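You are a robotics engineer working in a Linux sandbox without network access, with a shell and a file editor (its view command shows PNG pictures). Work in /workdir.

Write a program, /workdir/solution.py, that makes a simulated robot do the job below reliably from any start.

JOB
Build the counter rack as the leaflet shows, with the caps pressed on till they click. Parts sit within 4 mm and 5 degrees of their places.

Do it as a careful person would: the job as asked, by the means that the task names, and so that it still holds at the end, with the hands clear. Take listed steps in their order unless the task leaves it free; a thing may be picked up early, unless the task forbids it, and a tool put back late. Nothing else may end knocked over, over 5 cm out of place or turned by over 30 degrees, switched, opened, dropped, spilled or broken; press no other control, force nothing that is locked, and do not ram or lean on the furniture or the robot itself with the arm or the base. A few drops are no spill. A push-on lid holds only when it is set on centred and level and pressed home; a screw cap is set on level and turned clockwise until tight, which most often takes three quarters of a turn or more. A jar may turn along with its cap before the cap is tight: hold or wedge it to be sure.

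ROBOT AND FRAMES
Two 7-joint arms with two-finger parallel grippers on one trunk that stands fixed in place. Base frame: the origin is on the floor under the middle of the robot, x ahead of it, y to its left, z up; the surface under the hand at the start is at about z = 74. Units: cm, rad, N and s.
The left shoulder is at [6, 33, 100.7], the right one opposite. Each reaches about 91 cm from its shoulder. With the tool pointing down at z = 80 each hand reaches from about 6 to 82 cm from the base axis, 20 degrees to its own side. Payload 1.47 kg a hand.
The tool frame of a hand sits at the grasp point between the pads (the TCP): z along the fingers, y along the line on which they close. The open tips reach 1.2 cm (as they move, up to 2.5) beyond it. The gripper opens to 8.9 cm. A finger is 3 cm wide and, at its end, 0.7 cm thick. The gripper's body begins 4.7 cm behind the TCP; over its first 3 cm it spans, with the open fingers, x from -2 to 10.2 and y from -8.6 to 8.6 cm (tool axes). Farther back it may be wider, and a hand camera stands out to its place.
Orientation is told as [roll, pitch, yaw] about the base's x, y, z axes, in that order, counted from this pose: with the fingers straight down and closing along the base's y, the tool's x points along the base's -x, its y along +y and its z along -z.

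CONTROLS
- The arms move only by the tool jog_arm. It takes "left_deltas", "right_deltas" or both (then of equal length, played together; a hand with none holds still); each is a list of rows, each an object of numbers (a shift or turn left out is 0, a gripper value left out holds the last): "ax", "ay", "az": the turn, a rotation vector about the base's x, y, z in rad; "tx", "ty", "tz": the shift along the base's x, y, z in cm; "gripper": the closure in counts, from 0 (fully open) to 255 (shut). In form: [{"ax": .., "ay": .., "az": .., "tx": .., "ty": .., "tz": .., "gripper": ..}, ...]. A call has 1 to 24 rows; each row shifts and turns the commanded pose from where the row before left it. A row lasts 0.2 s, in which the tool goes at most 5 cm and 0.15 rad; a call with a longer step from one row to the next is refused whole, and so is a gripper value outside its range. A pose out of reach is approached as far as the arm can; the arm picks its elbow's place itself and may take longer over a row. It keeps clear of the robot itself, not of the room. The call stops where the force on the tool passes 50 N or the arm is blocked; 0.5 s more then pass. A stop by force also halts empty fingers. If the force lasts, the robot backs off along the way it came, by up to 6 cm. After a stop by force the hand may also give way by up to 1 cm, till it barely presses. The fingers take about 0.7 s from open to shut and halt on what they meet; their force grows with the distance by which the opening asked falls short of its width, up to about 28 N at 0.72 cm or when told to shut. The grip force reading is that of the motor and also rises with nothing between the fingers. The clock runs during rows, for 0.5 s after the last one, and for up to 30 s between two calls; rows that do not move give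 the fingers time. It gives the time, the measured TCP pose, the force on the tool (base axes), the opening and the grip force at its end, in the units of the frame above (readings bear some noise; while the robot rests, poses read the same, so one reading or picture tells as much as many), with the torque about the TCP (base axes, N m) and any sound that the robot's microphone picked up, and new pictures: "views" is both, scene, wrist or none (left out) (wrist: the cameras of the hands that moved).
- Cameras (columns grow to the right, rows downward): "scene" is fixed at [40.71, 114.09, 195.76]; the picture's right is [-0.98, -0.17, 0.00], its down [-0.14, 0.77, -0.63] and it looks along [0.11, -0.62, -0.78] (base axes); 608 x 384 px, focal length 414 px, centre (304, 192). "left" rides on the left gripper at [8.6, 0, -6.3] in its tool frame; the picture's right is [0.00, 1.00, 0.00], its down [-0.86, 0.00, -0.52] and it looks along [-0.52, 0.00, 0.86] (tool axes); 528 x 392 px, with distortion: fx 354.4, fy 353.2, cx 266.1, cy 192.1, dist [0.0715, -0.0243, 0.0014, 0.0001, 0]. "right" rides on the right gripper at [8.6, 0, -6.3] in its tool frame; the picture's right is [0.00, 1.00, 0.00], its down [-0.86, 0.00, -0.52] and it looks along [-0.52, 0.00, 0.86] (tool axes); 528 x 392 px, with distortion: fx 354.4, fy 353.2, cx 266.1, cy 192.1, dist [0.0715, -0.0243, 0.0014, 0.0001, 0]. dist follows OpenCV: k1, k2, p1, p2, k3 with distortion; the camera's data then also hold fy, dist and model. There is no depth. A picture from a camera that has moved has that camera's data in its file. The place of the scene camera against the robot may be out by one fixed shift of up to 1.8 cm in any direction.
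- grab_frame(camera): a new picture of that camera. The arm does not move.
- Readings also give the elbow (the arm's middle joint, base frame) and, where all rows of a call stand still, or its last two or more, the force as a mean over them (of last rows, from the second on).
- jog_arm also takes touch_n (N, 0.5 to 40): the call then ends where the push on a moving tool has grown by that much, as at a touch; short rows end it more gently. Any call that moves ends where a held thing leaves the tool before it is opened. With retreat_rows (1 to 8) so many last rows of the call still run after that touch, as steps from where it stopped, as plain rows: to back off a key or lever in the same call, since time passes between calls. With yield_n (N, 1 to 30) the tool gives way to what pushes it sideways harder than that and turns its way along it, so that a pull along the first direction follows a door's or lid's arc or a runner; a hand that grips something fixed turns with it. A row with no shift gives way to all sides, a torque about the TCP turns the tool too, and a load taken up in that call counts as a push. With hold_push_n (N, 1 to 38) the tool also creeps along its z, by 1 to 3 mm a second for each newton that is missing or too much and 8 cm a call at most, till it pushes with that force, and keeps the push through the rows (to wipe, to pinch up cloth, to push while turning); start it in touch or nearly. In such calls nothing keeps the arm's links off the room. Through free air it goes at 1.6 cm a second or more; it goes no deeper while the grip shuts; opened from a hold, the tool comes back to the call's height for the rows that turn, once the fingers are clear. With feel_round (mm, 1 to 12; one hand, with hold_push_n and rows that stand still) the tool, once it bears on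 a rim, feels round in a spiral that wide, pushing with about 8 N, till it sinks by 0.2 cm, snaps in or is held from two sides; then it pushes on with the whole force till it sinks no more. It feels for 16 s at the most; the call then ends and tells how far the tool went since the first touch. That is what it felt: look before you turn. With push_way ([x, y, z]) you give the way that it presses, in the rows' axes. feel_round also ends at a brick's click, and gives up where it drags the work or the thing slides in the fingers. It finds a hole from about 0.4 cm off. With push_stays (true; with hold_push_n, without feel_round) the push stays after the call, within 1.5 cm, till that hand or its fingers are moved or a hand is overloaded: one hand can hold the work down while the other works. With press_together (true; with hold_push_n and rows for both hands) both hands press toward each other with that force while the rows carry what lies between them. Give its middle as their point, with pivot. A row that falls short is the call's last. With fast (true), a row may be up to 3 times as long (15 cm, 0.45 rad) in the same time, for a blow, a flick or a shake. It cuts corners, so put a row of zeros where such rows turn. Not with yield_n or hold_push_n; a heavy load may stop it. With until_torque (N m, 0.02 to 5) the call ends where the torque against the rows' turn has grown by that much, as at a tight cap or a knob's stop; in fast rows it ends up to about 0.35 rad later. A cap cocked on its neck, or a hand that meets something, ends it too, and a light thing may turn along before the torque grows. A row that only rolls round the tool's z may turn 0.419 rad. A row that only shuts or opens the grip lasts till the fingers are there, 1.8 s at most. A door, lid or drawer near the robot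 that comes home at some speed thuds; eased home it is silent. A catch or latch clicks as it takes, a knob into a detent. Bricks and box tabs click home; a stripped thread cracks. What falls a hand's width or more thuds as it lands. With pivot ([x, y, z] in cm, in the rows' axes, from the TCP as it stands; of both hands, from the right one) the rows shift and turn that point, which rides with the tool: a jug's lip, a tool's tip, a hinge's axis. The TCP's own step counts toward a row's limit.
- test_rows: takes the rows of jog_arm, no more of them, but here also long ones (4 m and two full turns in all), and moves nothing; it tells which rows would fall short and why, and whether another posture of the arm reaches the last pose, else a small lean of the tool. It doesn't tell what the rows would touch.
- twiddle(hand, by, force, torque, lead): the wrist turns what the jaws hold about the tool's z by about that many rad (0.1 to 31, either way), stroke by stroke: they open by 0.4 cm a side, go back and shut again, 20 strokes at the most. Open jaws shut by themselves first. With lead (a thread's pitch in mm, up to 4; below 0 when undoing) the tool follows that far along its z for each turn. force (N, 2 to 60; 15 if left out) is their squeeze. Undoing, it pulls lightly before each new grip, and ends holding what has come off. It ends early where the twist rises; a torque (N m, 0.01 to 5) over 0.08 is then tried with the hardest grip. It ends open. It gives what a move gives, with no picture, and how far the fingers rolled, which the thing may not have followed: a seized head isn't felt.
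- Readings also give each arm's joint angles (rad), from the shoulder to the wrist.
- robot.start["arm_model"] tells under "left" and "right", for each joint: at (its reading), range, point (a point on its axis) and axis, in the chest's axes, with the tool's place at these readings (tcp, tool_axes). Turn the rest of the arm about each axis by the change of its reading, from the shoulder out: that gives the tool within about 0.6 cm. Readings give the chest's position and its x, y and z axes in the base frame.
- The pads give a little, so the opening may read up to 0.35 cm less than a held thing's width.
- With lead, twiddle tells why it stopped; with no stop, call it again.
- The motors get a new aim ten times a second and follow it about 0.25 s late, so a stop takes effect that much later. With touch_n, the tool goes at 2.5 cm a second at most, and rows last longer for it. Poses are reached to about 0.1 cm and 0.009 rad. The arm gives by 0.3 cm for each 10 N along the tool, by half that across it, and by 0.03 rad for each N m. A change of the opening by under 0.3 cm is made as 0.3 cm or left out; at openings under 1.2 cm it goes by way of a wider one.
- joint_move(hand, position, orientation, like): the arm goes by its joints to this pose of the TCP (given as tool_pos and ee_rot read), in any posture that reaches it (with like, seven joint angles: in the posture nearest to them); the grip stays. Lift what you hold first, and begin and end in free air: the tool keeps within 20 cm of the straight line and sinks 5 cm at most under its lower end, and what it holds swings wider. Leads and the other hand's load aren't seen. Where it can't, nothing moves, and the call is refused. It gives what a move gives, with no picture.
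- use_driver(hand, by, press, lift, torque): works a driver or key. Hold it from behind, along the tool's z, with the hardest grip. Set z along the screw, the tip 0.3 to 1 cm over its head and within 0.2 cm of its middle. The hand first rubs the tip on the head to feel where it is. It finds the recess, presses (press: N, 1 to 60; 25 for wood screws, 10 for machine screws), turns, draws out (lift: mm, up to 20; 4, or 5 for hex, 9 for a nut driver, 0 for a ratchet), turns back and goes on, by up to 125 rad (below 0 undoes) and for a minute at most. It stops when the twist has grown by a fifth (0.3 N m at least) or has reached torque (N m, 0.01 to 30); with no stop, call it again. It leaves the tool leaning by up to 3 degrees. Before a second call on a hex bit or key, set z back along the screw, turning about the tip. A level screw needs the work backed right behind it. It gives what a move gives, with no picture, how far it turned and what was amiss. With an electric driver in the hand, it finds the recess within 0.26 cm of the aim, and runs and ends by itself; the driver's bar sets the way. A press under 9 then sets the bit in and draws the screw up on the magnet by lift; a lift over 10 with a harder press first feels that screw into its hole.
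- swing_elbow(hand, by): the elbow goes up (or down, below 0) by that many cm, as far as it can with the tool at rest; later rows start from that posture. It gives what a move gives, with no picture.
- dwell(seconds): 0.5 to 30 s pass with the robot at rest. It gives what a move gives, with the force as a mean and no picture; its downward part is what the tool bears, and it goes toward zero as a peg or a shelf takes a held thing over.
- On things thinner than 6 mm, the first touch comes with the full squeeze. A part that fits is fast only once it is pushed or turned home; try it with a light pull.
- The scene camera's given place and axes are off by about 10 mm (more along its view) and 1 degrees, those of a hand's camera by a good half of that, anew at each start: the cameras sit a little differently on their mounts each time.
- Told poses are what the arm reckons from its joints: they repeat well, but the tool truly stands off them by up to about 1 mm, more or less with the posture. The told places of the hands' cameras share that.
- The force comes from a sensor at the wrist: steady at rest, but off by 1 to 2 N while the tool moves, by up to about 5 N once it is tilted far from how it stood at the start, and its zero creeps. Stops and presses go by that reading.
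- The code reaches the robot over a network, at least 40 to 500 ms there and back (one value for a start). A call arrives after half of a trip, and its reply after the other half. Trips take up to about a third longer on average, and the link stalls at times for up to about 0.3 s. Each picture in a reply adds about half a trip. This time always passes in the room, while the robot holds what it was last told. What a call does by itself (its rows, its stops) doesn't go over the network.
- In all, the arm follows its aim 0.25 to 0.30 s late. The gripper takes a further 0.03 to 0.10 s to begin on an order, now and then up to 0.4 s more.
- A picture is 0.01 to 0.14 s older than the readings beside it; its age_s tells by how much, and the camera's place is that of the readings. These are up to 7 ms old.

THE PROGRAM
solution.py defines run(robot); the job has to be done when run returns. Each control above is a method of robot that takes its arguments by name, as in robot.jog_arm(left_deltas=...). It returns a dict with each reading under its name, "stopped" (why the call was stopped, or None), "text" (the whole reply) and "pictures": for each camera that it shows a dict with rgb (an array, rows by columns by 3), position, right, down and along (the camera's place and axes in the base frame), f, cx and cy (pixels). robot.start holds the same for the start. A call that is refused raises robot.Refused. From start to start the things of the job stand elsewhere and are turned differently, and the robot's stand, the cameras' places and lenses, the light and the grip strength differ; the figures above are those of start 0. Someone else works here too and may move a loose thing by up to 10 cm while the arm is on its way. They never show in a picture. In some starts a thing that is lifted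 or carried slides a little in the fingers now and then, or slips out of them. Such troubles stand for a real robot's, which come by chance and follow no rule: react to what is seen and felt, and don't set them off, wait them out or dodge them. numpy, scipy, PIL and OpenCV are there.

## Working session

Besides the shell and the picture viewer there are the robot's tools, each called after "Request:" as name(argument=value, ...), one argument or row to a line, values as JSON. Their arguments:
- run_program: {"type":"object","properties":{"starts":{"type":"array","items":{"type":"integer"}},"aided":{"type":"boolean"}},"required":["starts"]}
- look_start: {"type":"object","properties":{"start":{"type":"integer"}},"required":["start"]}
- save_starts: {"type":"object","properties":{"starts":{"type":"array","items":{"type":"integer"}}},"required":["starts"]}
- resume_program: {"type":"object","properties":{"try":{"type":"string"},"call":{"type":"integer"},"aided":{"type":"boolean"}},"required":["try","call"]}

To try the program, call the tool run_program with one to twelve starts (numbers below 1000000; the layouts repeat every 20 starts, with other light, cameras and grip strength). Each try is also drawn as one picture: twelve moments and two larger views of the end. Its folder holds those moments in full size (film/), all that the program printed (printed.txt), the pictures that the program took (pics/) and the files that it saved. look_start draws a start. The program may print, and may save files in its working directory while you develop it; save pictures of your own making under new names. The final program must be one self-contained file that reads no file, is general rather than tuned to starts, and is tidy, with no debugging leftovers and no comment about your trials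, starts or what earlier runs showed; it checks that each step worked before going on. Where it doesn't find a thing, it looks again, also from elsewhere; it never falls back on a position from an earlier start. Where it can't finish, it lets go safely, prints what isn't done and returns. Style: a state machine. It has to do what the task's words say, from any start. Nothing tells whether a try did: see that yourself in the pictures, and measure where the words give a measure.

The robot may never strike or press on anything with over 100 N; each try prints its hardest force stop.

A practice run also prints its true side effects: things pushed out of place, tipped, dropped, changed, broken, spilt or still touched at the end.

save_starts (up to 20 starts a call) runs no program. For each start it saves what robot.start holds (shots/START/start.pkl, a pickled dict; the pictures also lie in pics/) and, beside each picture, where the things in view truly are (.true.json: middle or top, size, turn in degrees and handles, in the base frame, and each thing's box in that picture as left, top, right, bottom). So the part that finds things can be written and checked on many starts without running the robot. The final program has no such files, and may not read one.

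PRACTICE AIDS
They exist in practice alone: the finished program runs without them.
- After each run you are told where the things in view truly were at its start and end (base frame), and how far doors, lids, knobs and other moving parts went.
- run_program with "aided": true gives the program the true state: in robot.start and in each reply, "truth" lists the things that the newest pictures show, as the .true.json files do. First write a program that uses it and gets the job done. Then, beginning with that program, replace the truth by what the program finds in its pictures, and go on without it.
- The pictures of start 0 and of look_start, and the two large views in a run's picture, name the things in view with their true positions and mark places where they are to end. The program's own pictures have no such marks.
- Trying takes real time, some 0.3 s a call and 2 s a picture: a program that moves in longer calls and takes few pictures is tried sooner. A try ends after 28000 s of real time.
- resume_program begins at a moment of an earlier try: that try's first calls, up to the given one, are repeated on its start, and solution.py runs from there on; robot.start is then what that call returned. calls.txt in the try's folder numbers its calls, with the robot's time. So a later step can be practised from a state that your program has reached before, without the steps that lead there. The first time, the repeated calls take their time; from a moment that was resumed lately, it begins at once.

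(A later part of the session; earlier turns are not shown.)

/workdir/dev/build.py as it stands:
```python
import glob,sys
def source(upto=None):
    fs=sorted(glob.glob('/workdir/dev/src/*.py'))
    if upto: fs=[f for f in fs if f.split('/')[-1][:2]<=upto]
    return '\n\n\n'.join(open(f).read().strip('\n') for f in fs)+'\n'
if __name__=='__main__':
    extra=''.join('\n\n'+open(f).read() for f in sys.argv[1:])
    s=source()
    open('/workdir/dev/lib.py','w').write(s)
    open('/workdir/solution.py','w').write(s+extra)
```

```bash
cd /workdir; grep -a "pick \|put \|!!\|flipped\|stock" runs/030_start16/log.txt | sed -e 's/  */ /g' | cut -c1-170 | tail -14; echo; grep -a "pick \|put \|!!\|flipped\|stock\|loose" runs/030_start2/log.txt | sed -e 's/  */ /g' | cut -c1-170 | tail -28
```

```text
[100 204s] pick right cap [49.05 -0.69 74.9 ] cost 1.5 at [-1.83 0. 2.83] z [ 0.71 -0. -0.71] y [-0. -1. -0.] 2.7
[112 226s] put right table [38.37 3.62 75.35] cost 2.4 drop 1.0 z [-0.14 0.69 -0.71]
[136 270s] pick right deck [ 66.62 -49.63 75.4 ] cost 26.8 at [0. 7.05 3.7 ] z [-0. 0. -1.] y [0. 1. 0.] 0.3
[185 371s] stock [157, 185] d[ 46.9 -51.5 75.4]
[185 371s] pick left upright [32.61 15.86 84.75] cost 2.4 at [ 0. -0.71 12.21] z [ 0. 0.71 -0.71] y [-1. -0. -0.] 2.0
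[192 390s] put left far left upright [72.53 13.58 75.2 ] cost 1.5 drop 0.0 z [ 0.71 -0. -0.71]
[209 423s] pick left upright [69.39 50.34 84.75] cost 1.9 at [ 0. 0.71 12.21] z [-0. -0.71 -0.71] y [1. 0. 0.] 2.0
[217 441s] put left near right upright [ 59.35 -13.3 75.2 ] cost 0.8 drop 0.0 z [ 0.71 -0. -0.71]
[241 489s] pick left cap [38.47 2.66 75.35] cost 3.4 at [0. 1.54 1.89] z [-0. -0.87 -0.5 ] y [-1. -0. -0.] 2.7
[249 507s] put left cap of the far left upright [72.58 13.43 95.4 ] cost 2.6 drop 0.0 z [ 0.86 0.01 -0.51]
[284 570s] pick left cap [36.55 52.16 74.9 ] cost 30.2 at [ 1.29 0. -1.24] z [-0.5 0. 0.87] y [0. 1. 0.] 2.7
[292 588s] put left table [41.87 50.69 75.35] cost 1.3 drop 0.0 z [-0.4 0.77 -0.5 ]
[320 640s] pick left cap [41.44 51.38 75.35] cost 3.4 at [0. 1.78 1. ] z [ 0. -1. 0.] y [-1. -0. -0.] 2.7
[331 664s] put left cap of the near right upright [ 59.5 -13.43 95.4 ] cost 3.3 drop 0.0 z [1. 0. 0.]

[44 101s] put right table [44.1 -0.66 75.35] cost 2.3 drop 1.0 z [ 0.54 -0.46 -0.71]
[60 132s] loose cap [ 0.22 -0.13 0. ] [ 0. -0. -0.1] sup 0.71 n 26 err [0.13 0.19 0.05] tilt 90.0/90
[60 132s] pick left cap [43.63 -0.21 75.35] cost 1.2 at [0. 1.54 0.11] z [ 0. -0.87 0.5 ] y [1. 0. 0.] 2.7
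[65 141s] loose cap [-0.17 -0.11 0. ] [-0. 0. -0.1] sup 0.65 n 29 err [-0.04 0.08 0.05] tilt 90.0/90
[69 151s] put left table [46.38 21.5 75.8 ] cost 2.8 drop 1.0 z [-0.22 0.83 -0.5 ]
[115 225s] pick right deck [ 45.8 -48.21 75.4 ] cost 27.3 at [ 0. -7.05 3.7 ] z [-0. 0. -1.] y [-0. -1. -0.] 0.3
[122 239s] loose deck [-0.07 0.09 0. ] [ 0. -0. -0.] sup 0.72 n 98 err [0.04 0.18 0. ] tilt 0.0/0
[154 304s] stock [137, 154] c[40.9 11.3 75.4][-1. 0. 0.] c[43.6 40.5 74.9]
[154 304s] pick left upright [47.96 33.08 84.75] cost 2.3 at [-0.26 0. 17.47] z [ 0.26 -0. -0.97] y [-0. -1. -0.] 2.0
[157 316s] loose upright [ 0.09 -0.02 0. ] [ 0. -0. -0.2] sup 0.61 n 85 err [0.08 0.06 0.05] tilt 0.0/0
[161 326s] put left far left upright [72.58 18.55 75.2 ] cost 1.3 drop 0.0 z [-0. -0.26 -0.97]
[183 370s] pick left upright [79.76 40.05 84.75] cost 3.8 at [ 0.87 0. 10.3 ] z [-0.87 0. -0.5 ] y [0. 1. 0.] 2.0
[191 381s] loose upright [-0.04 0.04 0. ] [ 0. -0. -0.6] sup 0.64 n 145 err [-0.03 0.24 0.05] tilt 0.0/0
[214 434s] put right near right upright [59.35 -8.21 75.2 ] cost 0.9 drop 0.0 z [ 0. 0.87 -0.5 ]
[253 501s] pick right deck [ 50.64 8.32 114.39] cost 26.5 at [ 0. -7.05 3.7 ] z [-0. 0. -1.] y [-0. -1. -0.] 0.3
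[256 506s] !! PICK the deck is no longer where it was sup 0.03 n 104
[293 573s] cap flipped [50.75 -0.05 75.35] [263, 265, 267, 269, 271, 273, 277, 279, 281, 283, 285, 287, 289, 291, 293] [-0. 1. 0.]
[293 573s] stock [263, 293] d[58.5 12.5 76.4] c[50.8 -0.1 75.4][-0. 1. 0.]
[293 573s] pick right deck [58.45 12.51 76.39] cost 26.7 at [0. 7.05 3.7 ] z [-0. 0. -1.] y [0. 1. 0.] 0.3
[298 586s] loose deck [-0.15 -0.21 0.06] [ 3.3 -3.4 -1.2] sup 0.50 n 100 err [ 0.12 0.12 -1.45] tilt 4.7/19
[302 597s] put right table [ 58.16 -46.68 74. ] cost 1.1 drop 0.0 z [-0.01 0.01 -1. ]
[316 629s] loose deck [-0.22 0.14 0. ] [0. 0. 0.1] sup 0.62 n 61 err [-0.06 0.36 0. ] tilt 0.0/0
[316 629s] pick left cap [43.58 40.6 74.9 ] cost 3.6 at [ 0. -0.56 3.11] z [ 0. 0.26 -0.97] y [1. 0. 0.] 2.7
[320 635s] loose cap [ 0.05 -0.13 0. ] [0. 0. 0.2] sup 0.68 n 26 err [0.03 0.07 0. ] tilt 0.0/0
[324 646s] put left cap of the far left upright [72.52 18.71 95.4 ] cost 2.4 drop 0.0 z [ 0.26 -0. -0.97]
[356 708s] pick left cap [40.93 11.45 75.35] cost 3.1 at [-1.72 0. 1.46] z [ 0.97 -0. -0.26] y [-0. -1. -0.] 2.7
[360 713s] loose cap [ 0.03 -0.06 0. ] [-0. -0. 0.1] sup 0.89 n 26 err [-0.04 0.09 0.05] tilt 90.0/90
[364 723s] put left cap of the near right upright [59.58 -8.37 95.4 ] cost 2.5 drop 0.0 z [ 0.96 0. -0.27]
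```

```bash
cd /workdir && export OMP_NUM_THREADS=1 OPENBLAS_NUM_THREADS=1 && python3 dev/build.py && python3 -m py_compile solution.py && wc solution.py && grep -n -i -E "log\(|debug|TODO|trial|pickle|open\(|start [0-9]|run [0-9]" solution.py | head -20; grep -n "print(" solution.py
```

```text
  3067  17784 150133 solution.py
450:        logs = np.log(cv2.GaussianBlur(rgb.astype(np.float32), (0, 0), 0.7) + 8)
2770:                print(f"{state.name}: {trouble}")
2984:        print(f"The {place.name} is in.")
2995:        print(f"The {place.name} has clicked.")
3036:        print(f"Not done: {', '.join(faults)}." if faults else "The rack is built.")
3041:        print(f"Not done: {', '.join(undone or ['the last look' if self.places else 'the whole rack'])}.")
```

```bash
cd /workdir && cat dev/build.py && cat dev/log.py && cat dev/cap_time.py && wc -l dev/src/*
```

```text
import glob,sys
def source(upto=None):
    fs=sorted(glob.glob('/workdir/dev/src/*.py'))
    if upto: fs=[f for f in fs if f.split('/')[-1][:2]<=upto]
    return '\n\n\n'.join(open(f).read().strip('\n') for f in fs)+'\n'
if __name__=='__main__':
    extra=''.join('\n\n'+open(f).read() for f in sys.argv[1:])
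    s=source()
    open('/workdir/dev/lib.py','w').write(s)
    open('/workdir/solution.py','w').write(s+extra)
# ---- development logging (not part of the final program)
import pickle as _pk, time as _tm, functools as _ft, os as _os
np.set_printoptions(precision=2, suppress=True, linewidth=200)
_LOG = None
_MOVES = open("moves.pkl", "wb")
_NOW = {"t": 0.0, "n": 0}
def _log(*a):
    global _LOG
    _LOG = _LOG or open("log.txt", "w")
    print(f"[{_NOW['n']} {_NOW['t']:.0f}s]", *a, file=_LOG, flush=True)
_call = Cell.call
def _logged_call(self, control, **kw):
    real = self.robot
    class Spy:
        Refused = real.Refused
        def __getattr__(s, name):
            def f(**k):
                if name == "joint_move":
                    arm = self.arms[k["hand"] == "right"]
                    mv = dict(n=_NOW["n"] + 1, h=k["hand"], q0=arm.joints, like=np.array(k["like"]), other=arm.other.joints, load=arm.load and (arm.load.shape.name, arm.grip),
                              opening=(arm.opening, arm.other.opening), t0=_NOW["t"], cpu=_tm.process_time() - _NOW.get("cpu", 0), parts=[(q.shape.name, q.frame) for q in self.parts])
                try: r = getattr(real, name)(**k)
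                except real.Refused as e:
                    if name == "joint_move": _pk.dump(dict(mv, q1=None, text=str(e)), _MOVES); _MOVES.flush()
                    _log("    REFUSED", name, str(e)[:90]); raise
                _NOW["cpu"] = _tm.process_time()
                if name == "joint_move":
                    q1 = np.array(r[k["hand"] + "_joint angles"])
                    _pk.dump(dict(mv, q1=q1, t1=r["t"], text=r["text"]), _MOVES); _MOVES.flush()
                    if np.abs(q1 - mv["like"]).max() > 0.25: _log("    OTHER POSTURE", mv["q0"], mv["like"], q1)
                _NOW["n"] += 1
                _NOW["t"] = r.get("t", _NOW["t"]); _NOW["last"] = r
                if name == "grab_frame": _NOW["pic"] = r
                else:
                    h = k.get("hand") or ("left" if "left_deltas" in k else "right")
                    rows = k.get(h + "_deltas", [])
                    tot = np.array([sum(x.get(q, 0) for x in rows) for q in ROW_KEYS])
                    extra = [l for l in r["text"].split("\n") if not l.startswith(("left_", "right_", "chest", "t:", "stopped")) and "joints allow" not in l]
                    what = "G%d" % rows[0]["gripper"] if rows and "gripper" in rows[0] else "push%g" % k["hold_push_n"] if "hold_push_n" in k else tot if rows else ""
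                    _log("   ", "jog" if rows else "move", h[0].upper(), what, "->", np.array(r[h + "_tool_pos"]), "F", np.array(r[h + "_contact_force"]), "op", r[h + "_opening"], "STOP " + str(r["stopped"])[:(28 if "changed by" in str(r["stopped"]) else 300)] if r["stopped"] else "", "|".join(extra)[:400])
                return r
            return f
    self.robot = Spy()
    try: return _call(self, control, **kw)
    finally: self.robot = real
Cell.call = _logged_call
def _beliefs(cell):
    return dict(parts=[(q.shape.name, q.frame, q.done) for q in cell.parts],
                arms={a.name: dict(tool=a.tool, opening=a.opening, joints=a.joints, grip=a.grip, load=cell.parts.index(a.load) if a.load else None,
                                   pinch=a.pinch, way_back=a.way_back, error=a.camera.error, tone=a.camera.table_tone) for a in cell.arms})
_look = Arm.look
def _logged_look(self):
    v = _look(self)
    r = _NOW["pic"]; p = dict(r["pictures"][self.name])
    _os.makedirs("rec", exist_ok=True)
    v.number = _NOW["n"]
    _pk.dump(dict(h=self.name, pic=p, blockers=v.blockers, truth=r.get("truth"), error=self.camera.error, tone=self.camera.table_tone, **_beliefs(self.cell)), open(f"rec/{_NOW['n']}.pkl", "wb"))
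    _NOW.setdefault("truths", []).append(r.get("truth") or []); del _NOW["truths"][:-3]
    return v
Arm.look = _logged_look
_NAMES = {"rack upright": UPRIGHT, "rack beam": BEAM, "rack deck": DECK, "upright cap": CAP, "rack plinth": PLINTH}
def _err(part):
    T = [t for ts in _NOW.get("truths", [])[::-1] for t in ts if _NAMES.get(t["name"]) is part.shape]
    if not T: return ""
    c = apply(part.frame, part.shape.bounds.mean(1))
    t = min(T, key=lambda t: round(norm(c - t["centre"]) / 1.5))
    return f"err {c - t['centre']} tilt {math.acos(min(1, abs(part.frame[2, 2]))) / DEG:.1f}/{t['tilt']}"
def _delta(a, b):
    s, w = difference(a, b); return f"{s} {(w / DEG).round(1)}"
def _wrap(name, before=None, after=None):
    f = globals()[name]
    @_ft.wraps(f)
    def g(*a, **k):
        memo = before(*a, **k) if before else None
        r = f(*a, **k)
        if after: after(memo, r, *a, **k)
        return r
    globals()[name] = g
def _nums(views): return [v.number for v in views]
_wrap("best_fit", after=lambda m, r, *a, **k: _NOW.update(fit=r))
_wrap("refit", after=lambda m, r, cell, part, views, *a: r.support > 0.33 or _log("  faint", part.shape.name, part.centre, _nums(views), "sup %.2f n %d" % r[1:3], "GONE" * int(is_gone(r))))
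_wrap("right_way_up", after=lambda m, r, views, shape, frame, b: r is frame or _log("  cap flipped", apply(r, CAP.middle), _nums(views), r[2, :3]))
_wrap("press_home", lambda place, p: _log("  press", p.arm.name, place.name, place.part.centre, "cost %.1f" % p.cost, "z", p.offset[:3, 2], "lean %.0f" % (math.asin(p.offset[2, 0]) / DEG)))
_wrap("sight_rack", after=lambda m, r, cell, views, wanted: len(wanted) == 1 and _log("  rack", wanted[0].centre, _err(wanted[0])))
_wrap("sight_loose", lambda arm, part: part.frame, lambda m, r, arm, part: _log("  loose", part.shape.name, _delta(m, part.frame), "sup %.2f n %d" % _NOW["fit"][1:3], _err(part)))
_wrap("sight_load", lambda arm, v, o: arm.load.frame, lambda m, r, arm, v, o: _log("  load", _nums(v), o.number, _delta(m, arm.load.frame), "sup %.2f n %d" % _NOW["fit"][1:3]))
_wrap("sight_work", lambda arm, *a: arm.load.frame, lambda m, r, arm, pts, bearers=(), *a: _log("  work", _delta(m, arm.load.frame), _err(arm.load), *[_err(b) for b in bearers[:1]]))
_wrap("sight_seated", after=lambda m, r, cell, place, views: _log("  seated", _nums(views), _delta(place.goal(), place.part.frame), "misfit %.2f" % r, _err(place.part)))
_wrap("take_up", lambda p: _log("  pick", p.arm.name, p.part.shape.name, p.part.centre, "cost %.1f" % p.cost, "at", p.tool[:3, 3], "z", p.tool[:3, 2], "y", p.tool[:3, 1], p.width))
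_wrap("hand_over", lambda g, tool, w, q: _log("  handover from", g.name, "at", tool[:3, 3], "z", tool[:3, 2], "y", tool[:3, 1]))
_wrap("put_in", lambda arm, place, plan, **k: _log("  put", arm.name, place.name, place.goal()[:3, 3], "cost %.1f drop %.1f" % (plan.cost, plan.drop), "z", (place.goal() @ plan.symmetry @ inverse(arm.grip))[:3, 2]))
_wrap("carry_out", lambda n: _log("  nudge", n.skill.__name__, n.arm.name, n.part.shape.name, n.part.centre, "cost %.1f" % n.cost, "from", n.path[1][:3, 3], "to", n.path[-2][:3, 3], "z", n.path[1][:3, 2]))
_wrap("take_stock", lambda cell, *a: list(cell.parts), lambda m, r, cell, views, *a: _log("  stock", _nums(views)[::len(views) - 1], *[f"{p.shape.name[0]}{p.centre.round(1)}{'' if p.frame[2, 2] > .99 else p.frame[2, :3].round(1)}" for p in cell.parts if p not in m]))
for _c in (Placing, Plugging, SettingDown):
    def _mk(f):
        def g(self):
            h = self.height; r = f(self); _log("  settle", bool(r), "height %.2f -> %.2f" % (h, self.height), "to end", _delta(self.part.frame, self.end)); return r
        return g
    _c.settle = _mk(_c.settle)
for _s in State:
    if _s is not State.END:
        def _mk(f, nm):
            def g(self):
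                _log(nm, "cpu %.0f" % _tm.process_time()); _NOW["job"] = self
                _os.makedirs("snap", exist_ok=True)
                if not _os.path.exists(f"snap/{_NOW['n']}.pkl"):
                    _pk.dump(dict(places=[self.cell.parts.index(p.part) if p.part else None for p in self.places], lost=[(q.shape.name, q.frame, self.cell.parts.index(q) if q in self.cell.parts else None) for q in self.lost],
                                  unsure=self.unsure, clearing=self.clearing, **_beliefs(self.cell)), open(f"snap/{_NOW['n']}.pkl", "wb"))
                try: return f(self)
                except (Setback, Lost) as e:
                    _log("!!", nm, e, "sup %.2f n %d" % tuple(_NOW.get("fit", [0, 0, 0])[1:3])); raise
            return g
        setattr(Job, _s.name.lower(), _mk(getattr(Job, _s.name.lower()), _s.name))
_LIMIT = 3400
_cc = Cell.call
def _capped(self, control, **kw):
    if _NOW["t"] > _LIMIT: raise RuntimeError("time cap")
    return _cc(self, control, **kw)
Cell.call = _capped
    19 dev/src/00_head.py
    89 dev/src/10_geometry.py
   111 dev/src/20_kinematics.py
   172 dev/src/30_parts.py
    26 dev/src/35_hand.py
   112 dev/src/40_camera.py
   180 dev/src/45_fit.py
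   141 dev/src/50_collision.py
   263 dev/src/52_detect.py
   144 dev/src/55_motion.py
   261 dev/src/60_robot.py
    86 dev/src/62_grasps.py
   179 dev/src/64_places.py
   252 dev/src/66_routes.py
   264 dev/src/70_sight.py
   253 dev/src/72_skills.py
   131 dev/src/74_nudges.py
   350 dev/src/80_machine.py
  3033 total
```

```bash
cd /workdir && cat dev/src/00_head.py dev/src/80_machine.py
```

```text
"""Builds the counter rack: uprights, lower beams, lower deck, upper beams, upper deck, caps.

Lengths are in cm, angles in rad and poses are 4 x 4 matrices in the robot's base frame.
"""
import itertools
import math
import warnings
from collections import namedtuple
from enum import Enum, auto
from functools import cache

import cv2
import numpy as np
from scipy.ndimage import map_coordinates
from scipy.sparse.csgraph import dijkstra
from scipy.spatial.distance import cdist
from scipy.spatial.transform import Rotation

warnings.filterwarnings("ignore", "Gimbal lock")
# --------------------------------------------------------------------------------------
# The state machine
# --------------------------------------------------------------------------------------

PATIENCE, MOST_FUMBLES, MOST_PRESSES, MOST_INSPECTIONS = 90, 5, 6, 3


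class State(Enum):
    SURVEY = auto()
    CHOOSE = auto()
    PICK = auto()
    ROUTE = auto()
    HAND_OVER = auto()
    INSERT = auto()
    PRESS = auto()
    SET_DOWN = auto()
    UNLOAD = auto()
    NUDGE = auto()
    RECOVER = auto()
    INSPECT = auto()
    GIVE_UP = auto()
    LET_GO = auto()
    LEAVE = auto()
    END = auto()


AFTER_TROUBLE = {State.GIVE_UP: State.LET_GO, State.LET_GO: State.LEAVE, State.LEAVE: State.END}


class Job:
    """Each state is a method that does its work and returns the next state.

    Trouble leads to RECOVER. Unrest counts the troubles since the last part went in, and makes the
    plans vary; fumbles count those since the load was picked up. After PATIENCE states in which no
    part has gone in, the job is given up.
    """

    def __init__(self, robot):
        self.cell = Cell(robot)
        self.places, self.lost, self.cleared, self.reserved, self.stranded = [], [], [], [], {}
        self.pick_plan = self.handover = self.plan = self.nudge_plan = None
        self.clearing, self.unsure = False, True
        self.idle = self.unrest = self.fumbles = self.searches = self.inspections = 0

    def run(self, state=State.SURVEY):
        while state is not State.END:
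            self.idle += 1
            if self.idle == PATIENCE:
                state = State.GIVE_UP
            try:
                state = getattr(self, state.name.lower())()
            except (Setback, Lost) as trouble:
                print(f"{state.name}: {trouble}")
                self.unrest += 1
                self.fumbles += 1
                if isinstance(trouble, Lost):
                    self.doubt(trouble.part)
                state = AFTER_TROUBLE.get(state, State.RECOVER)

    # What the states ask about the job

    @property
    def place(self):
        """The first place that is still empty."""
        return next((place for place in self.places if not place.part), None)

    @property
    def unclicked(self):
        return [place for place in self.places if place.shape is CAP and place.part and not place.clicked]

    @property
    def to_press(self):
        return next((place for place in self.unclicked if place.presses < MOST_PRESSES), None)

    @property
    def carrier(self):
        return next((arm for arm in self.cell.arms if arm.load), None)

    def loose(self, *shapes):
        held = [arm.load for arm in self.cell.arms]
        return [part for part in self.cell.parts if part.shape in shapes and not part.done and part not in held]

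    def loose_near(self, point, within=np.inf):
        """The loose parts of the rack round a point, the nearest first."""
        distances = {part: norm(part.centre - point) for part in self.loose(*RESTS)}
        return sorted((part for part in distances if distances[part] < within), key=distances.get)

    def rack_to_come(self, shape):
        """The parts that will have been added by the time that the last one of this shape is in."""
        last = max(number for number, place in enumerate(self.places) if place.shape is shape)
        return [Part(place.shape, place.goal()) for place in self.places[:last + 1] if not place.part]

    def fouls(self, part):
        """Whether a loose part lies where the rack is to stand."""
        return body_gaps(part.frame[None], solid(pose(), part.shape.hull), solid(self.cell.rack[0].frame, RACK_ROOM))[0] < 0

    def is_stranded(self, part):
        """Whether the growing rack would put the part out of reach."""
        if part not in self.stranded:
            gone = self.loose(UPRIGHT, part.shape) if part.shape is not CAP else self.loose(*RESTS)
            self.stranded[part] = not np.isfinite(best_pick(self.cell, part, None, gone, self.rack_to_come(part.shape)).cost)
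        return self.stranded[part]

    def plan_clearing(self, part):
        """Plans to move the part to a free spot, or first another that is in its way; false if neither can be done."""
        if part in self.cleared:
            return False
        self.pick_plan, self.clearing, self.reserved = best_pick(self.cell, part, unrest=self.unrest), True, []
        if not np.isfinite(self.pick_plan.cost):
            others = [other for other in self.loose(*RESTS) if other is not part and other not in self.cleared]
            in_the_way, self.reserved = obstructions(self.cell, part, others)
            picks = (best_pick(self.cell, other, unrest=self.unrest) for other in in_the_way)
            self.pick_plan = next((pick for pick in picks if np.isfinite(pick.cost)), None)
        return self.pick_plan is not None

    def plan_nudging(self, part):
        self.nudge_plan = plan_nudge(self.cell, part, self.rack_to_come(CAP), self.unrest)
        return self.nudge_plan is not None

    def free_up(self, parts):
        """The state that will move one of the parts out of its place, or else one of its neighbours, if any can."""
        if any(self.plan_clearing(part) for part in parts):
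            return State.PICK
        if any(self.plan_nudging(part) for part in parts):
            return State.NUDGE
        neighbours = (other for part in parts for other in self.loose_near(part.centre, 26.0) if other not in parts)
        return State.PICK if any(self.plan_clearing(other) for other in neighbours) else None

    # Keeping track of the parts

    def doubt(self, part):
        """Notes that a part has to be looked for. Unless it has been dropped, it is kept clear of till then."""
        self.unsure = True
        if part.shape is not PLINTH and part not in self.lost:
            self.lost.append(part)
        for arm in self.cell.arms:
            if arm.load is part:
                arm.load = None
                self.strike_off([part])

    def strike_off(self, parts):
        self.cell.parts = [part for part in self.cell.parts if part not in parts]

    def landing(self, part):
        """Where to look for a part that has been lost: where it was, or on whatever is below."""
        over_rack = self.fouls(part) and len(self.cell.rack) > 4
        return part.centre if part.done else np.r_[part.centre[:2], min(part.centre[2], RACK_TOP - 4.0) if over_rack else TABLE]

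    def look_about(self):
        """Pictures of the whole table and of the spots where parts were lost, taken from safely high up."""
        cell = self.cell
        for arm in cell.arms if self.places else ():
            go_to_best(arm, raised(arm.tool, max(RACK_TOP + 18.0 - arm.tool[2, 3], 0.0))[None])
            park(arm)
        self.strike_off([part for part in self.lost if not part.done])
        spots = [self.landing(part) for part in self.lost[-2:]]
        cell.unseen = [UNSEEN, *(spot[:, None] + np.array([span(30, 30, 18)]) for spot in spots)]
        try:
            views = tour(cell, 8.0 if self.unrest else 0.0)
            for spot in spots:
                views += look_round(cell, spot, 3)
        finally:
            cell.unseen = []
        return views

    def locate_rack(self, views):
        """Finds the plinth, unless it is seen where it was. Whatever is not seen to be gone from it goes with it."""
        cell = self.cell
        if not self.places:
            cell.parts.append(Part(PLINTH, find_plinth(cell, views), done=True))
            self.places = rack_places(cell.rack[0])
        elif not still_there(cell, plinth := cell.rack[0], views):
            frames = find_plinth(cell, views) @ PLINTH.symmetry
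            plinth.frame = max(frames, key=lambda frame: frame[:3, 0] @ plinth.frame[:3, 0])
            self.stranded.clear()
        for place in self.places:
            if place.part:
                place.fill(place.part)
        gone = sight_rack(cell, views, [part for part in self.lost if part.done])
        self.strike_off(gone)
        for place in self.places:
            if place.part in gone:
                place.vacate()

    def adopt(self):
        """Counts as placed the parts that have been found sitting in an empty place."""
        for place in self.places:
            for part, symmetry in itertools.product(self.loose(place.shape), place.shape.symmetry):
                if not place.part and place.misfit(part.frame @ symmetry, place.goal()) < SEATED:
                    place.fill(part)

    # The states

    def survey(self):
        cell, views = self.cell, self.look_about()
        self.locate_rack(views)
        self.strike_off([part for part in self.loose(*INVENTORY) if not still_there(cell, part, views)])
        take_stock(cell, views, self.lost)
        self.adopt()
        self.lost = [part for part in self.lost if not part.done and missing(cell, part.shape)]
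        unfound = [shape.name for shape in INVENTORY if missing(cell, shape)]
        self.searches = self.searches + 1 if unfound else 0
        if self.searches % 3:
            raise Setback(f"not yet found: {', '.join(unfound)}")
        self.unsure = False
        for arm in cell.arms:
            arm.camera.doubt = 0.03
        return State.ROUTE if self.carrier else State.CHOOSE

    def choose(self):
        cell, place = self.cell, self.place
        if self.to_press:
            return State.PRESS
        if not place:
            return State.INSPECT
        candidates = self.loose(place.shape)
        if not candidates:
            return State.SURVEY if self.searches < 6 else State.GIVE_UP
        if state := self.free_up([part for part in self.loose(*RESTS) if self.fouls(part)]):
            return state
        stranded = sorted(filter(self.is_stranded, self.loose(*RESTS)), key=lambda part: part in candidates)
        urgent = [stranded.pop()] if stranded and stranded[-1] in candidates else []
        if any(self.plan_clearing(part) for part in stranded):
            return State.PICK
        onward = onward_costs(cell, place)
        if not any(np.isfinite(costs).any() for costs in onward.values()):
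            if any(self.plan_clearing(part) for part in self.loose_near(place.goal()[:3, 3])):
                return State.PICK
            raise Setback(f"there is no way in for the {place.name}")
        for parts in (urgent, candidates):
            picks = [best_pick(cell, part, onward, unrest=self.unrest) for part in parts]
            if any(np.isfinite(pick.cost) for pick in picks):
                self.pick_plan, self.clearing, self.reserved = min(picks, key=lambda pick: pick.cost), False, []
                return State.PICK
            if state := self.free_up(parts):
                return state
        raise Lost(candidates[0], "is out of reach")

    def pick(self):
        self.fumbles = 0
        take_up(self.pick_plan)
        self.stranded.pop(self.pick_plan.part, None)
        self.cleared += [self.pick_plan.part] * self.clearing
        return State.ROUTE

    def route(self):
        arm = self.carrier
        if self.fumbles >= MOST_FUMBLES:
            return State.UNLOAD
        if self.clearing or arm.load.shape is not self.place.shape:
            return State.SET_DOWN
        self.plan = plan_placing(arm, [self.place])[0]
        direct = np.inf if is_askew(arm) else self.plan.cost
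        if direct > HANDOVER_COST + 3.0 and arm.load.shape in (UPRIGHT, BEAM):
            self.handover = plan_handover(arm, onward_costs(self.cell, self.place), direct - 2.0, self.unrest)
            if self.handover:
                return State.HAND_OVER
        return State.INSERT if np.isfinite(direct) else State.SET_DOWN

    def hand_over(self):
        hand_over(self.carrier, *self.handover[1:])
        return State.ROUTE

    def insert(self):
        place, self.cell.click_heard = self.place, False
        put_in(self.carrier, place, self.plan, wary=self.unrest > 0)
        print(f"The {place.name} is in.")
        self.idle, self.unrest, self.searches, self.cleared = 0, 0, 0, []
        return State.CHOOSE

    def press(self):
        place = self.to_press
        place.presses += 1
        plan = plan_press(self.cell, place.part, self.unrest)
        if not np.isfinite(plan.cost):
            raise Setback(f"the {place.name} cannot be pressed")
        press_home(place, plan)
        print(f"The {place.name} has clicked.")
        self.idle = self.unrest = 0
        return State.CHOOSE

    def set_down(self):
        arm = self.carrier
        shape = arm.load.shape
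        onward = onward_costs(self.cell, self.place) if shape is self.place.shape and not self.clearing else None
        put_in(arm, *plan_set_down(arm, self.rack_to_come(shape), onward, self.reserved))
        return State.CHOOSE

    def unload(self):
        arm, part = self.carrier, self.carrier.load
        unload(arm, *plan_set_down(arm, self.rack_to_come(part.shape)))
        self.doubt(part)
        return State.SURVEY

    def nudge(self):
        self.unrest += 1
        self.doubt(self.nudge_plan.part)
        carry_out(self.nudge_plan)
        return State.SURVEY

    def recover(self):
        for arm in self.cell.arms:
            arm.withdraw()
        self.unsure |= self.unrest % 3 == 0
        self.clearing ^= self.unrest % 4 == 0
        return State.SURVEY if self.unsure else State.ROUTE if self.carrier else State.CHOOSE

    def inspect(self):
        """Looks the finished rack over from all round."""
        cell = self.cell
        self.inspections += 1
        views = look_round(cell, cell.rack[0].centre + 14 * Z, 4, elevations=(30, 65))
        gone = sight_rack(cell, views, cell.rack)
        if gone and self.inspections < MOST_INSPECTIONS:
            raise Lost(gone[-1], "is not to be seen in the rack")
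        faults = [f"the {place.name} does not seem to sit right" for place in self.places
                  if place.part in gone or place.misfit(place.part.frame, place.goal()) > 2 * SEATED]
        faults += [f"the {place.name} has not clicked" for place in self.unclicked]
        print(f"Not done: {', '.join(faults)}." if faults else "The rack is built.")
        return State.LEAVE

    def give_up(self):
        undone = [place.name for place in self.places if not place.part or place in self.unclicked]
        print(f"Not done: {', '.join(undone or ['the last look' if self.places else 'the whole rack'])}.")
        for arm in self.cell.arms:
            arm.withdraw()
        if self.carrier:
            put_in(self.carrier, *plan_set_down(self.carrier))
        return State.LEAVE

    def let_go(self):
        """Where the load cannot be taken to a free spot, it is lowered onto what is below."""
        for arm in self.cell.arms:
            arm.withdraw()
            if arm.load:
                arm.advance(raised(arm.aim, TABLE - arm.tool[2, 3]))
                arm.way_back = [raised(backed(arm.aim, HOVER), HOVER), backed(arm.aim, HOVER)]
                arm.let_go(3 * FINGER_ROOM)
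                arm.withdraw()
        return State.LEAVE

    def leave(self):
        for arm in self.cell.arms:
            arm.withdraw()
            park(arm)
        return State.END


def run(robot):
    Job(robot).run()
```

```bash
cd /workdir && cat dev/src/70_sight.py
```

```text
# --------------------------------------------------------------------------------------
# Looking over the whole table
# --------------------------------------------------------------------------------------

STATIONS = np.array([((32, 10, 128), (60, 6, 78)), ((62, 12, 126), (66, -4, 78)), ((42, 26, 134), (46, 22, 78)),
                     ((68, 26, 128), (68, 40, 78)), ((54, 66, 126), (64, 36, 78)), ((30, 44, 130), (60, 46, 78))], float)
INVENTORY = {DECK: 2, BEAM: 4, HOLDER: 1, LEAFLET: 1, UPRIGHT: 4, CAP: 4}
LEDGES = {UPRIGHT: [POST_HEIGHT], BEAM: [BEAM_TOP], DECK: [RIB + 0.3, DECK_TOP]}
LOOKING_OPENING = 1.5


def clear_the_view(arm):
    if abs(arm.opening - LOOKING_OPENING) > 0.4:
        arm.set_opening(LOOKING_OPENING)


def tour(cell, stray):
    """Pictures of the table from high over it, each hand on its own side, up to so far off the stations."""
    views = []
    for arm in cell.free_arms:
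        clear_the_view(arm)
        for eye, target in STATIONS * (1, arm.side, 1):
            eye = eye + stray * cell.random.uniform((-1, -1, -0.5), (1, 1, 0.2))
            if go_to_best(arm, viewing_tools(eye, target, 12)):
                views.append(arm.look())
    return views


def eyes_round(cell, target, distances, elevations, count):
    """Camera places on all sides of a point."""
    azimuth, elevation, distance = cell.random.uniform(*zip((0, 360), elevations, distances), (count, 3)).T
    return target + distance[:, None] * (heading(azimuth * DEG) * np.cos(elevation * DEG)[:, None] + np.outer(np.sin(elevation * DEG), Z))


def share_in_sight(eyes, points, blockers):
    """For each camera place, the share of the points that nothing hides."""
    hidden = np.zeros((len(points), len(eyes)), bool)
    for frame, boxes in blockers:
        back = inverse(frame)
        hidden |= [pierces(point, apply(back, eyes), boxes) for point in apply(back, points)]
    return 1 - hidden.mean(0)


def look_round(cell, target, count, elevations=(45, 85)):
    """Pictures of one spot from several sides."""
    views = []
    for arm in itertools.islice(itertools.cycle(cell.free_arms), count):
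        eyes = eyes_round(cell, target, (30, 42), elevations, 80)
        costs = 6 * (1 - share_in_sight(eyes, target + 6 * CORNERS[1::2] * (1, 1, 0.2), cell.blockers()))
        for view in views:
            costs += 6 * ramp(norm(eyes - view.frame[:3, 3]), 22.0, 5.0)
        if go_to_best(arm, viewing_tools(eyes, target, 4), np.repeat(costs, 4)):
            clear_the_view(arm)
            views.append(arm.look())
    return views


def refit(cell, part, views, freedom=any_way(0.05, 0.004)):
    """A fit close to the part's frame that leaves out what only just shows behind other parts."""
    return fit_pose(views, part.shape, part.frame, freedom, [(frame, grown(boxes, 0.25)) for frame, boxes in cell.blockers(part)], (4, 2))


def is_gone(fit):
    """Whether the pictures show the part's place without it; the less they show, the worse the fit has to be."""
    return (0.3 - fit.support) * math.sqrt(fit.count) > 0.6


def find_plinth(cell, views):
    """The plinth's frame; the cameras' mountings are set right on it."""
    guesses = usual_guesses(Chart(views), PLINTH)
    if guesses:
        frame = max(guesses, key=lambda guess: guess[0])[1][0]
        plinth = Part(PLINTH, fit_pose(views, PLINTH, frame, on_table(1.0, 0.05), reaches=(14, 8)).frame)
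        errors = [arm.camera.error for arm in cell.arms]
        calibrate(views, [plinth], [], (26, 20, 16, 12, 8, 5, 3, 2))
        if fit_pose(views, PLINTH, plinth.frame, on_table(0.1, 0.01), reaches=(2,)).support > 0.8 * GOOD_SUPPORT:
            return plinth.frame
        for arm, error in zip(cell.arms, errors):
            arm.camera.error = error
    raise Setback("the plinth is not to be seen")


def still_there(cell, part, views):
    """Refits a loose part; false if the pictures show its place without it."""
    fit = refit(cell, part, views, on_table(0.3, 0.03) if part.level else any_way(0.2, 0.02))
    if fit.support > NEW_SUPPORT:
        part.frame = fit.frame
    return not is_gone(fit)


def missing(cell, shape):
    return INVENTORY[shape] - sum(part.shape is shape for part in cell.parts)


def take_stock(cell, views, hints=()):
    """Adds the parts that the pictures show and that were not known yet; hints are parts where they may be."""
    chart = Chart(views, tall=[part for part in cell.rack if part.shape is UPRIGHT])
    shelves = {round(part.frame[2, 3] + ledge) for part in cell.rack for ledge in LEDGES.get(part.shape, ())}
    for shape in INVENTORY:
        if missing(cell, shape):
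            frames = [hint.frame for hint in hints if hint.shape is shape]
            cell.parts += find(chart, shape, missing(cell, shape), cell.parts, frames, shelves)
            if shape in (BEAM, CAP):
                calibrate(views, [part for part in cell.parts if part.level and part.shape not in (LEAFLET, HOLDER)],
                          cell.parts, (4, 2))


# --------------------------------------------------------------------------------------
# Looking at the work
# --------------------------------------------------------------------------------------

CLOSE_REACHES = (16, 6, 2)
LOOKOUT_DIP = 10 * DEG


def share_in_picture(tools, points):
    """For each tool pose, the share of the points that its camera shows clear of the fingers."""
    cameras = tools @ CAMERA
    across, down, depth = np.moveaxis((points - cameras[:, None, :3, 3]) @ cameras[:, :3, :3], -1, 0)
    return ((np.abs(across) < 0.66 * depth) & (np.abs(down + LOOKOUT_DIP * depth) < 0.32 * depth)).mean(1)


def watch(worker, part, points, coming=()):
    """Yields pictures of these points of a part, taken by the free hand, each across the line of sight of the last.

    The free hand keeps out of the postures that the worker is coming to.
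    """
    cell, observer, target = worker.cell, worker.other, points.mean(0)
    blockers = [*cell.blockers(part), *cell.robot_blockers(observer)[1:]]
    distances = 0.9 * norm(points - target).max() + np.array([18.0, 32.0])
    eye = apply(observer.tool, CAMERA[:3, 3])
    seen = share_in_sight(eye[None], points, blockers) * share_in_picture(observer.tool[None], points)
    if seen[0] > 0.6 and norm(eye - target) < distances[1] + 4.0 and observer.opening < 2 * LOOKING_OPENING:
        yield observer.look()
    else:
        eye = apply(worker.tool, CAMERA[:3, 3])
    while True:
        eyes = eyes_round(cell, target, distances, (28 if part.shape is DECK else 10, 70), 600)
        eyes = eyes[norm(eyes - observer.kinematics.shoulder) < 76]
        end_on = ((unit(eyes - target) @ (points - target).T) ** 2).sum(1) / ((points - target) ** 2).sum()
        costs = (10 * (1 - share_in_sight(eyes, points, blockers)) + 0.1 * norm(eyes - target) + 8 * end_on
                 + 8 * (unit(eyes - target) @ unit(eye - target)) ** 2)
        for batch in np.array_split(np.argsort(costs), 3):
            tools = viewing_tools(eyes[batch], target, 6, LOOKOUT_DIP)
            if go_to_best(observer, tools, np.repeat(costs[batch], 6) + 10 * (1 - share_in_picture(tools, points)), coming):
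                break
        else:
            return
        clear_the_view(observer)
        eye = apply(observer.tool, CAMERA[:3, 3])
        yield observer.look()


def slid(frame, axis, step, furthest):
    """The frame, and that frame slid to and fro along one of its axes in such steps."""
    return [frame] + [shifted(frame, sign * distance * frame[:3, axis]) for distance in np.arange(step, furthest, step) for sign in (-1, 1)]


def sight_loose(arm, part):
    """Refits a part that lies before the hand."""
    lying = part.shape is BEAM or part.shape is UPRIGHT and abs(part.frame[2, 2]) < 0.5
    freedom = on_table(0.5, 0.06) if part.level else any_way(0.25, 0.02)
    views, blockers = [arm.look()], arm.cell.blockers(part)
    frames = slid(part.frame, part.shape.long_axis, 1.5, 6.5 * lying)
    fit = best_fit(views, part.shape, frames, freedom, blockers, CLOSE_REACHES, margin=0.3)
    if fit.support < GOOD_SUPPORT:
        raise Lost(part, "is no longer where it was")
    part.frame = right_way_up(views, part.shape, fit.frame, blockers)


def is_astray(planned, found):
    """Whether two poses are so far apart that a plan for the one does not hold for the other."""
    shift, spin = difference(planned, found)
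    return norm(shift) > 2.0 or norm(spin) > 10 * DEG


def is_askew(arm):
    """Whether the load is held by its edges and not by two faces; a deck, whether by its whole height and not by a wall."""
    return arm.opening > 1.5 if arm.load.shape is DECK else np.abs(arm.grip[1, :3]).max() < math.cos(9 * DEG)


def play_in_hand(arm):
    """How the load may be off in the fingers: it slides and swivels between the pads, and a thin wall sags."""
    sag, swivel = {DECK: (0.05, 0.06), CAP: (0.005, 0.008)}.get(arm.load.shape, (0.015, 0.06))
    freedom = np.kron(np.eye(2), arm.tool[:3, :3]) @ np.diag([0.35, 0.2, 0.35, sag, swivel, sag])
    if is_askew(arm):
        freedom = np.column_stack([freedom, np.r_[0, 0, 0, 0.15 * arm.load.frame[:3, 2]]])
    return Unknown([arm.load], freedom, apply(arm.tool, (tip_reach(arm.opening) - 1.0) * Z))


def slid_in_hand(arm, frame):
    """Frames to which the load may have slid from this one: along its length, a deck along the edge that it is held by."""
    shape = arm.load.shape
    if shape is DECK:
        return slid(frame, np.argmax(np.abs(arm.grip[0, :2])), 1.3, 11.0)
    return slid(frame, shape.long_axis, 0.9, 10.0 * (shape is not CAP))


def slipped(arm, frame, centre):
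    """Frames to which the load may have swivelled from this one. A deck that sags prises the pads apart."""
    axes = arm.tool[:3, :3]
    if arm.load.shape is DECK and not is_askew(arm):
        inward = axes[:, 1] * np.sign((arm.load.centre - centre) @ axes[:, 1])
        sag, hinge = math.asin(frame[:3, 2] @ inward), unit(cross(frame[:3, 2], inward))
        slips = [turned(frame, (angle * DEG - sag) * hinge, centre) for angle in np.arange(0, max(200 * (arm.opening - 0.33), 1), 7)[:5]]
    else:
        slips = [shifted(frame, 1.2 * axes @ way) for way in (0 * X, X, -X, Z, -Z)]
    return [turned(slip, angle * DEG * axes[:, 1], centre) for slip in slips for angle in range(-64, 65, 8)]


def play_of_rack(cell):
    """How the rack may be off: as a whole on the table, each upright about its foot, and each other part."""
    plinth, *others = cell.rack
    return [Unknown(cell.rack, on_table(0.2, 0.006), plinth.centre)] + [
        Unknown([part], np.diag([0, 0, 0, 0.012, 0.012, 0.02])[:, 3:], part.frame[:3, 3]) if part.shape is UPRIGHT
        else Unknown([part], any_way(0.08, 0.02 if part.shape is CAP else 0.005), part.centre) for part in others]


def sight_rack(cell, views, wanted):
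    """Refits the rack, and tells which of the wanted parts are gone from it."""
    adjust(views, play_of_rack(cell), cell.parts, (12, 6), wobble=0.1)
    return [part for part in wanted if is_gone(refit(cell, part, views))]


def sight_load(arm, views, own_view):
    """Finds how the load sits in the fingers: much as it did, or else slid and swivelled further."""
    (part,), freedom, centre = play_in_hand(arm)
    blockers = arm.cell.blockers(part)

    def search(frames, more_views=(), margin=0.35):
        return best_fit([*views, *more_views], part.shape, frames, freedom, blockers, CLOSE_REACHES, centre, margin)

    fit = search(slid_in_hand(arm, part.frame))
    if fit.support < SURE_SUPPORT or part.shape is DECK:
        frames = [part.frame, fit.frame] if is_astray(part.frame, fit.frame) else [part.frame]
        fit = search([fit.frame, *(slip for frame in frames for slip in slipped(arm, frame, centre))])
        fit = search(slid_in_hand(arm, fit.frame))
    if fit.support < GOOD_SUPPORT:
        raise Setback(f"the {part.shape.name} is not to be seen in the fingers")
    if part.shape is UPRIGHT:
        fit = search([fit.frame @ alike for alike in UPRIGHT.alike], [own_view], margin=0.55)
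    arm.hold(part, fit.frame)


def sight_work(arm, points, bearers=(), coming=()):
    """Refits the load together with the parts that are to bear it; tells whether the free hand had a view."""
    cell, views = arm.cell, list(itertools.islice(watch(arm, arm.load, points, coming), 2))
    if views:
        own_view = arm.look()
        if bearers and (gone := sight_rack(cell, views, [cell.rack[0], *bearers])):
            raise Lost(gone[0], "is no longer where it was")
        sight_load(arm, views, own_view)
        adjust([*views, own_view], [play_in_hand(arm), *(play_of_rack(cell) if bearers else ())], cell.parts, (8, 4, 2), wobble=0.15)
        arm.hold(arm.load, arm.load.frame)
    return bool(views)


def sight_seated(cell, place, views):
    """How far the part in a place is off its seat, by these pictures."""
    part = place.part
    part.frame = place.goal()
    adjust(views, [Unknown([part], any_way(0.3, 0.03), part.centre), *play_of_rack(cell)], cell.parts, (10, 5, 2), wobble=0.15)
    part.frame = place.confined(part.frame)
    return place.misfit(part.frame, place.goal()) if refit(cell, part, views).support > GOOD_SUPPORT else np.inf
```

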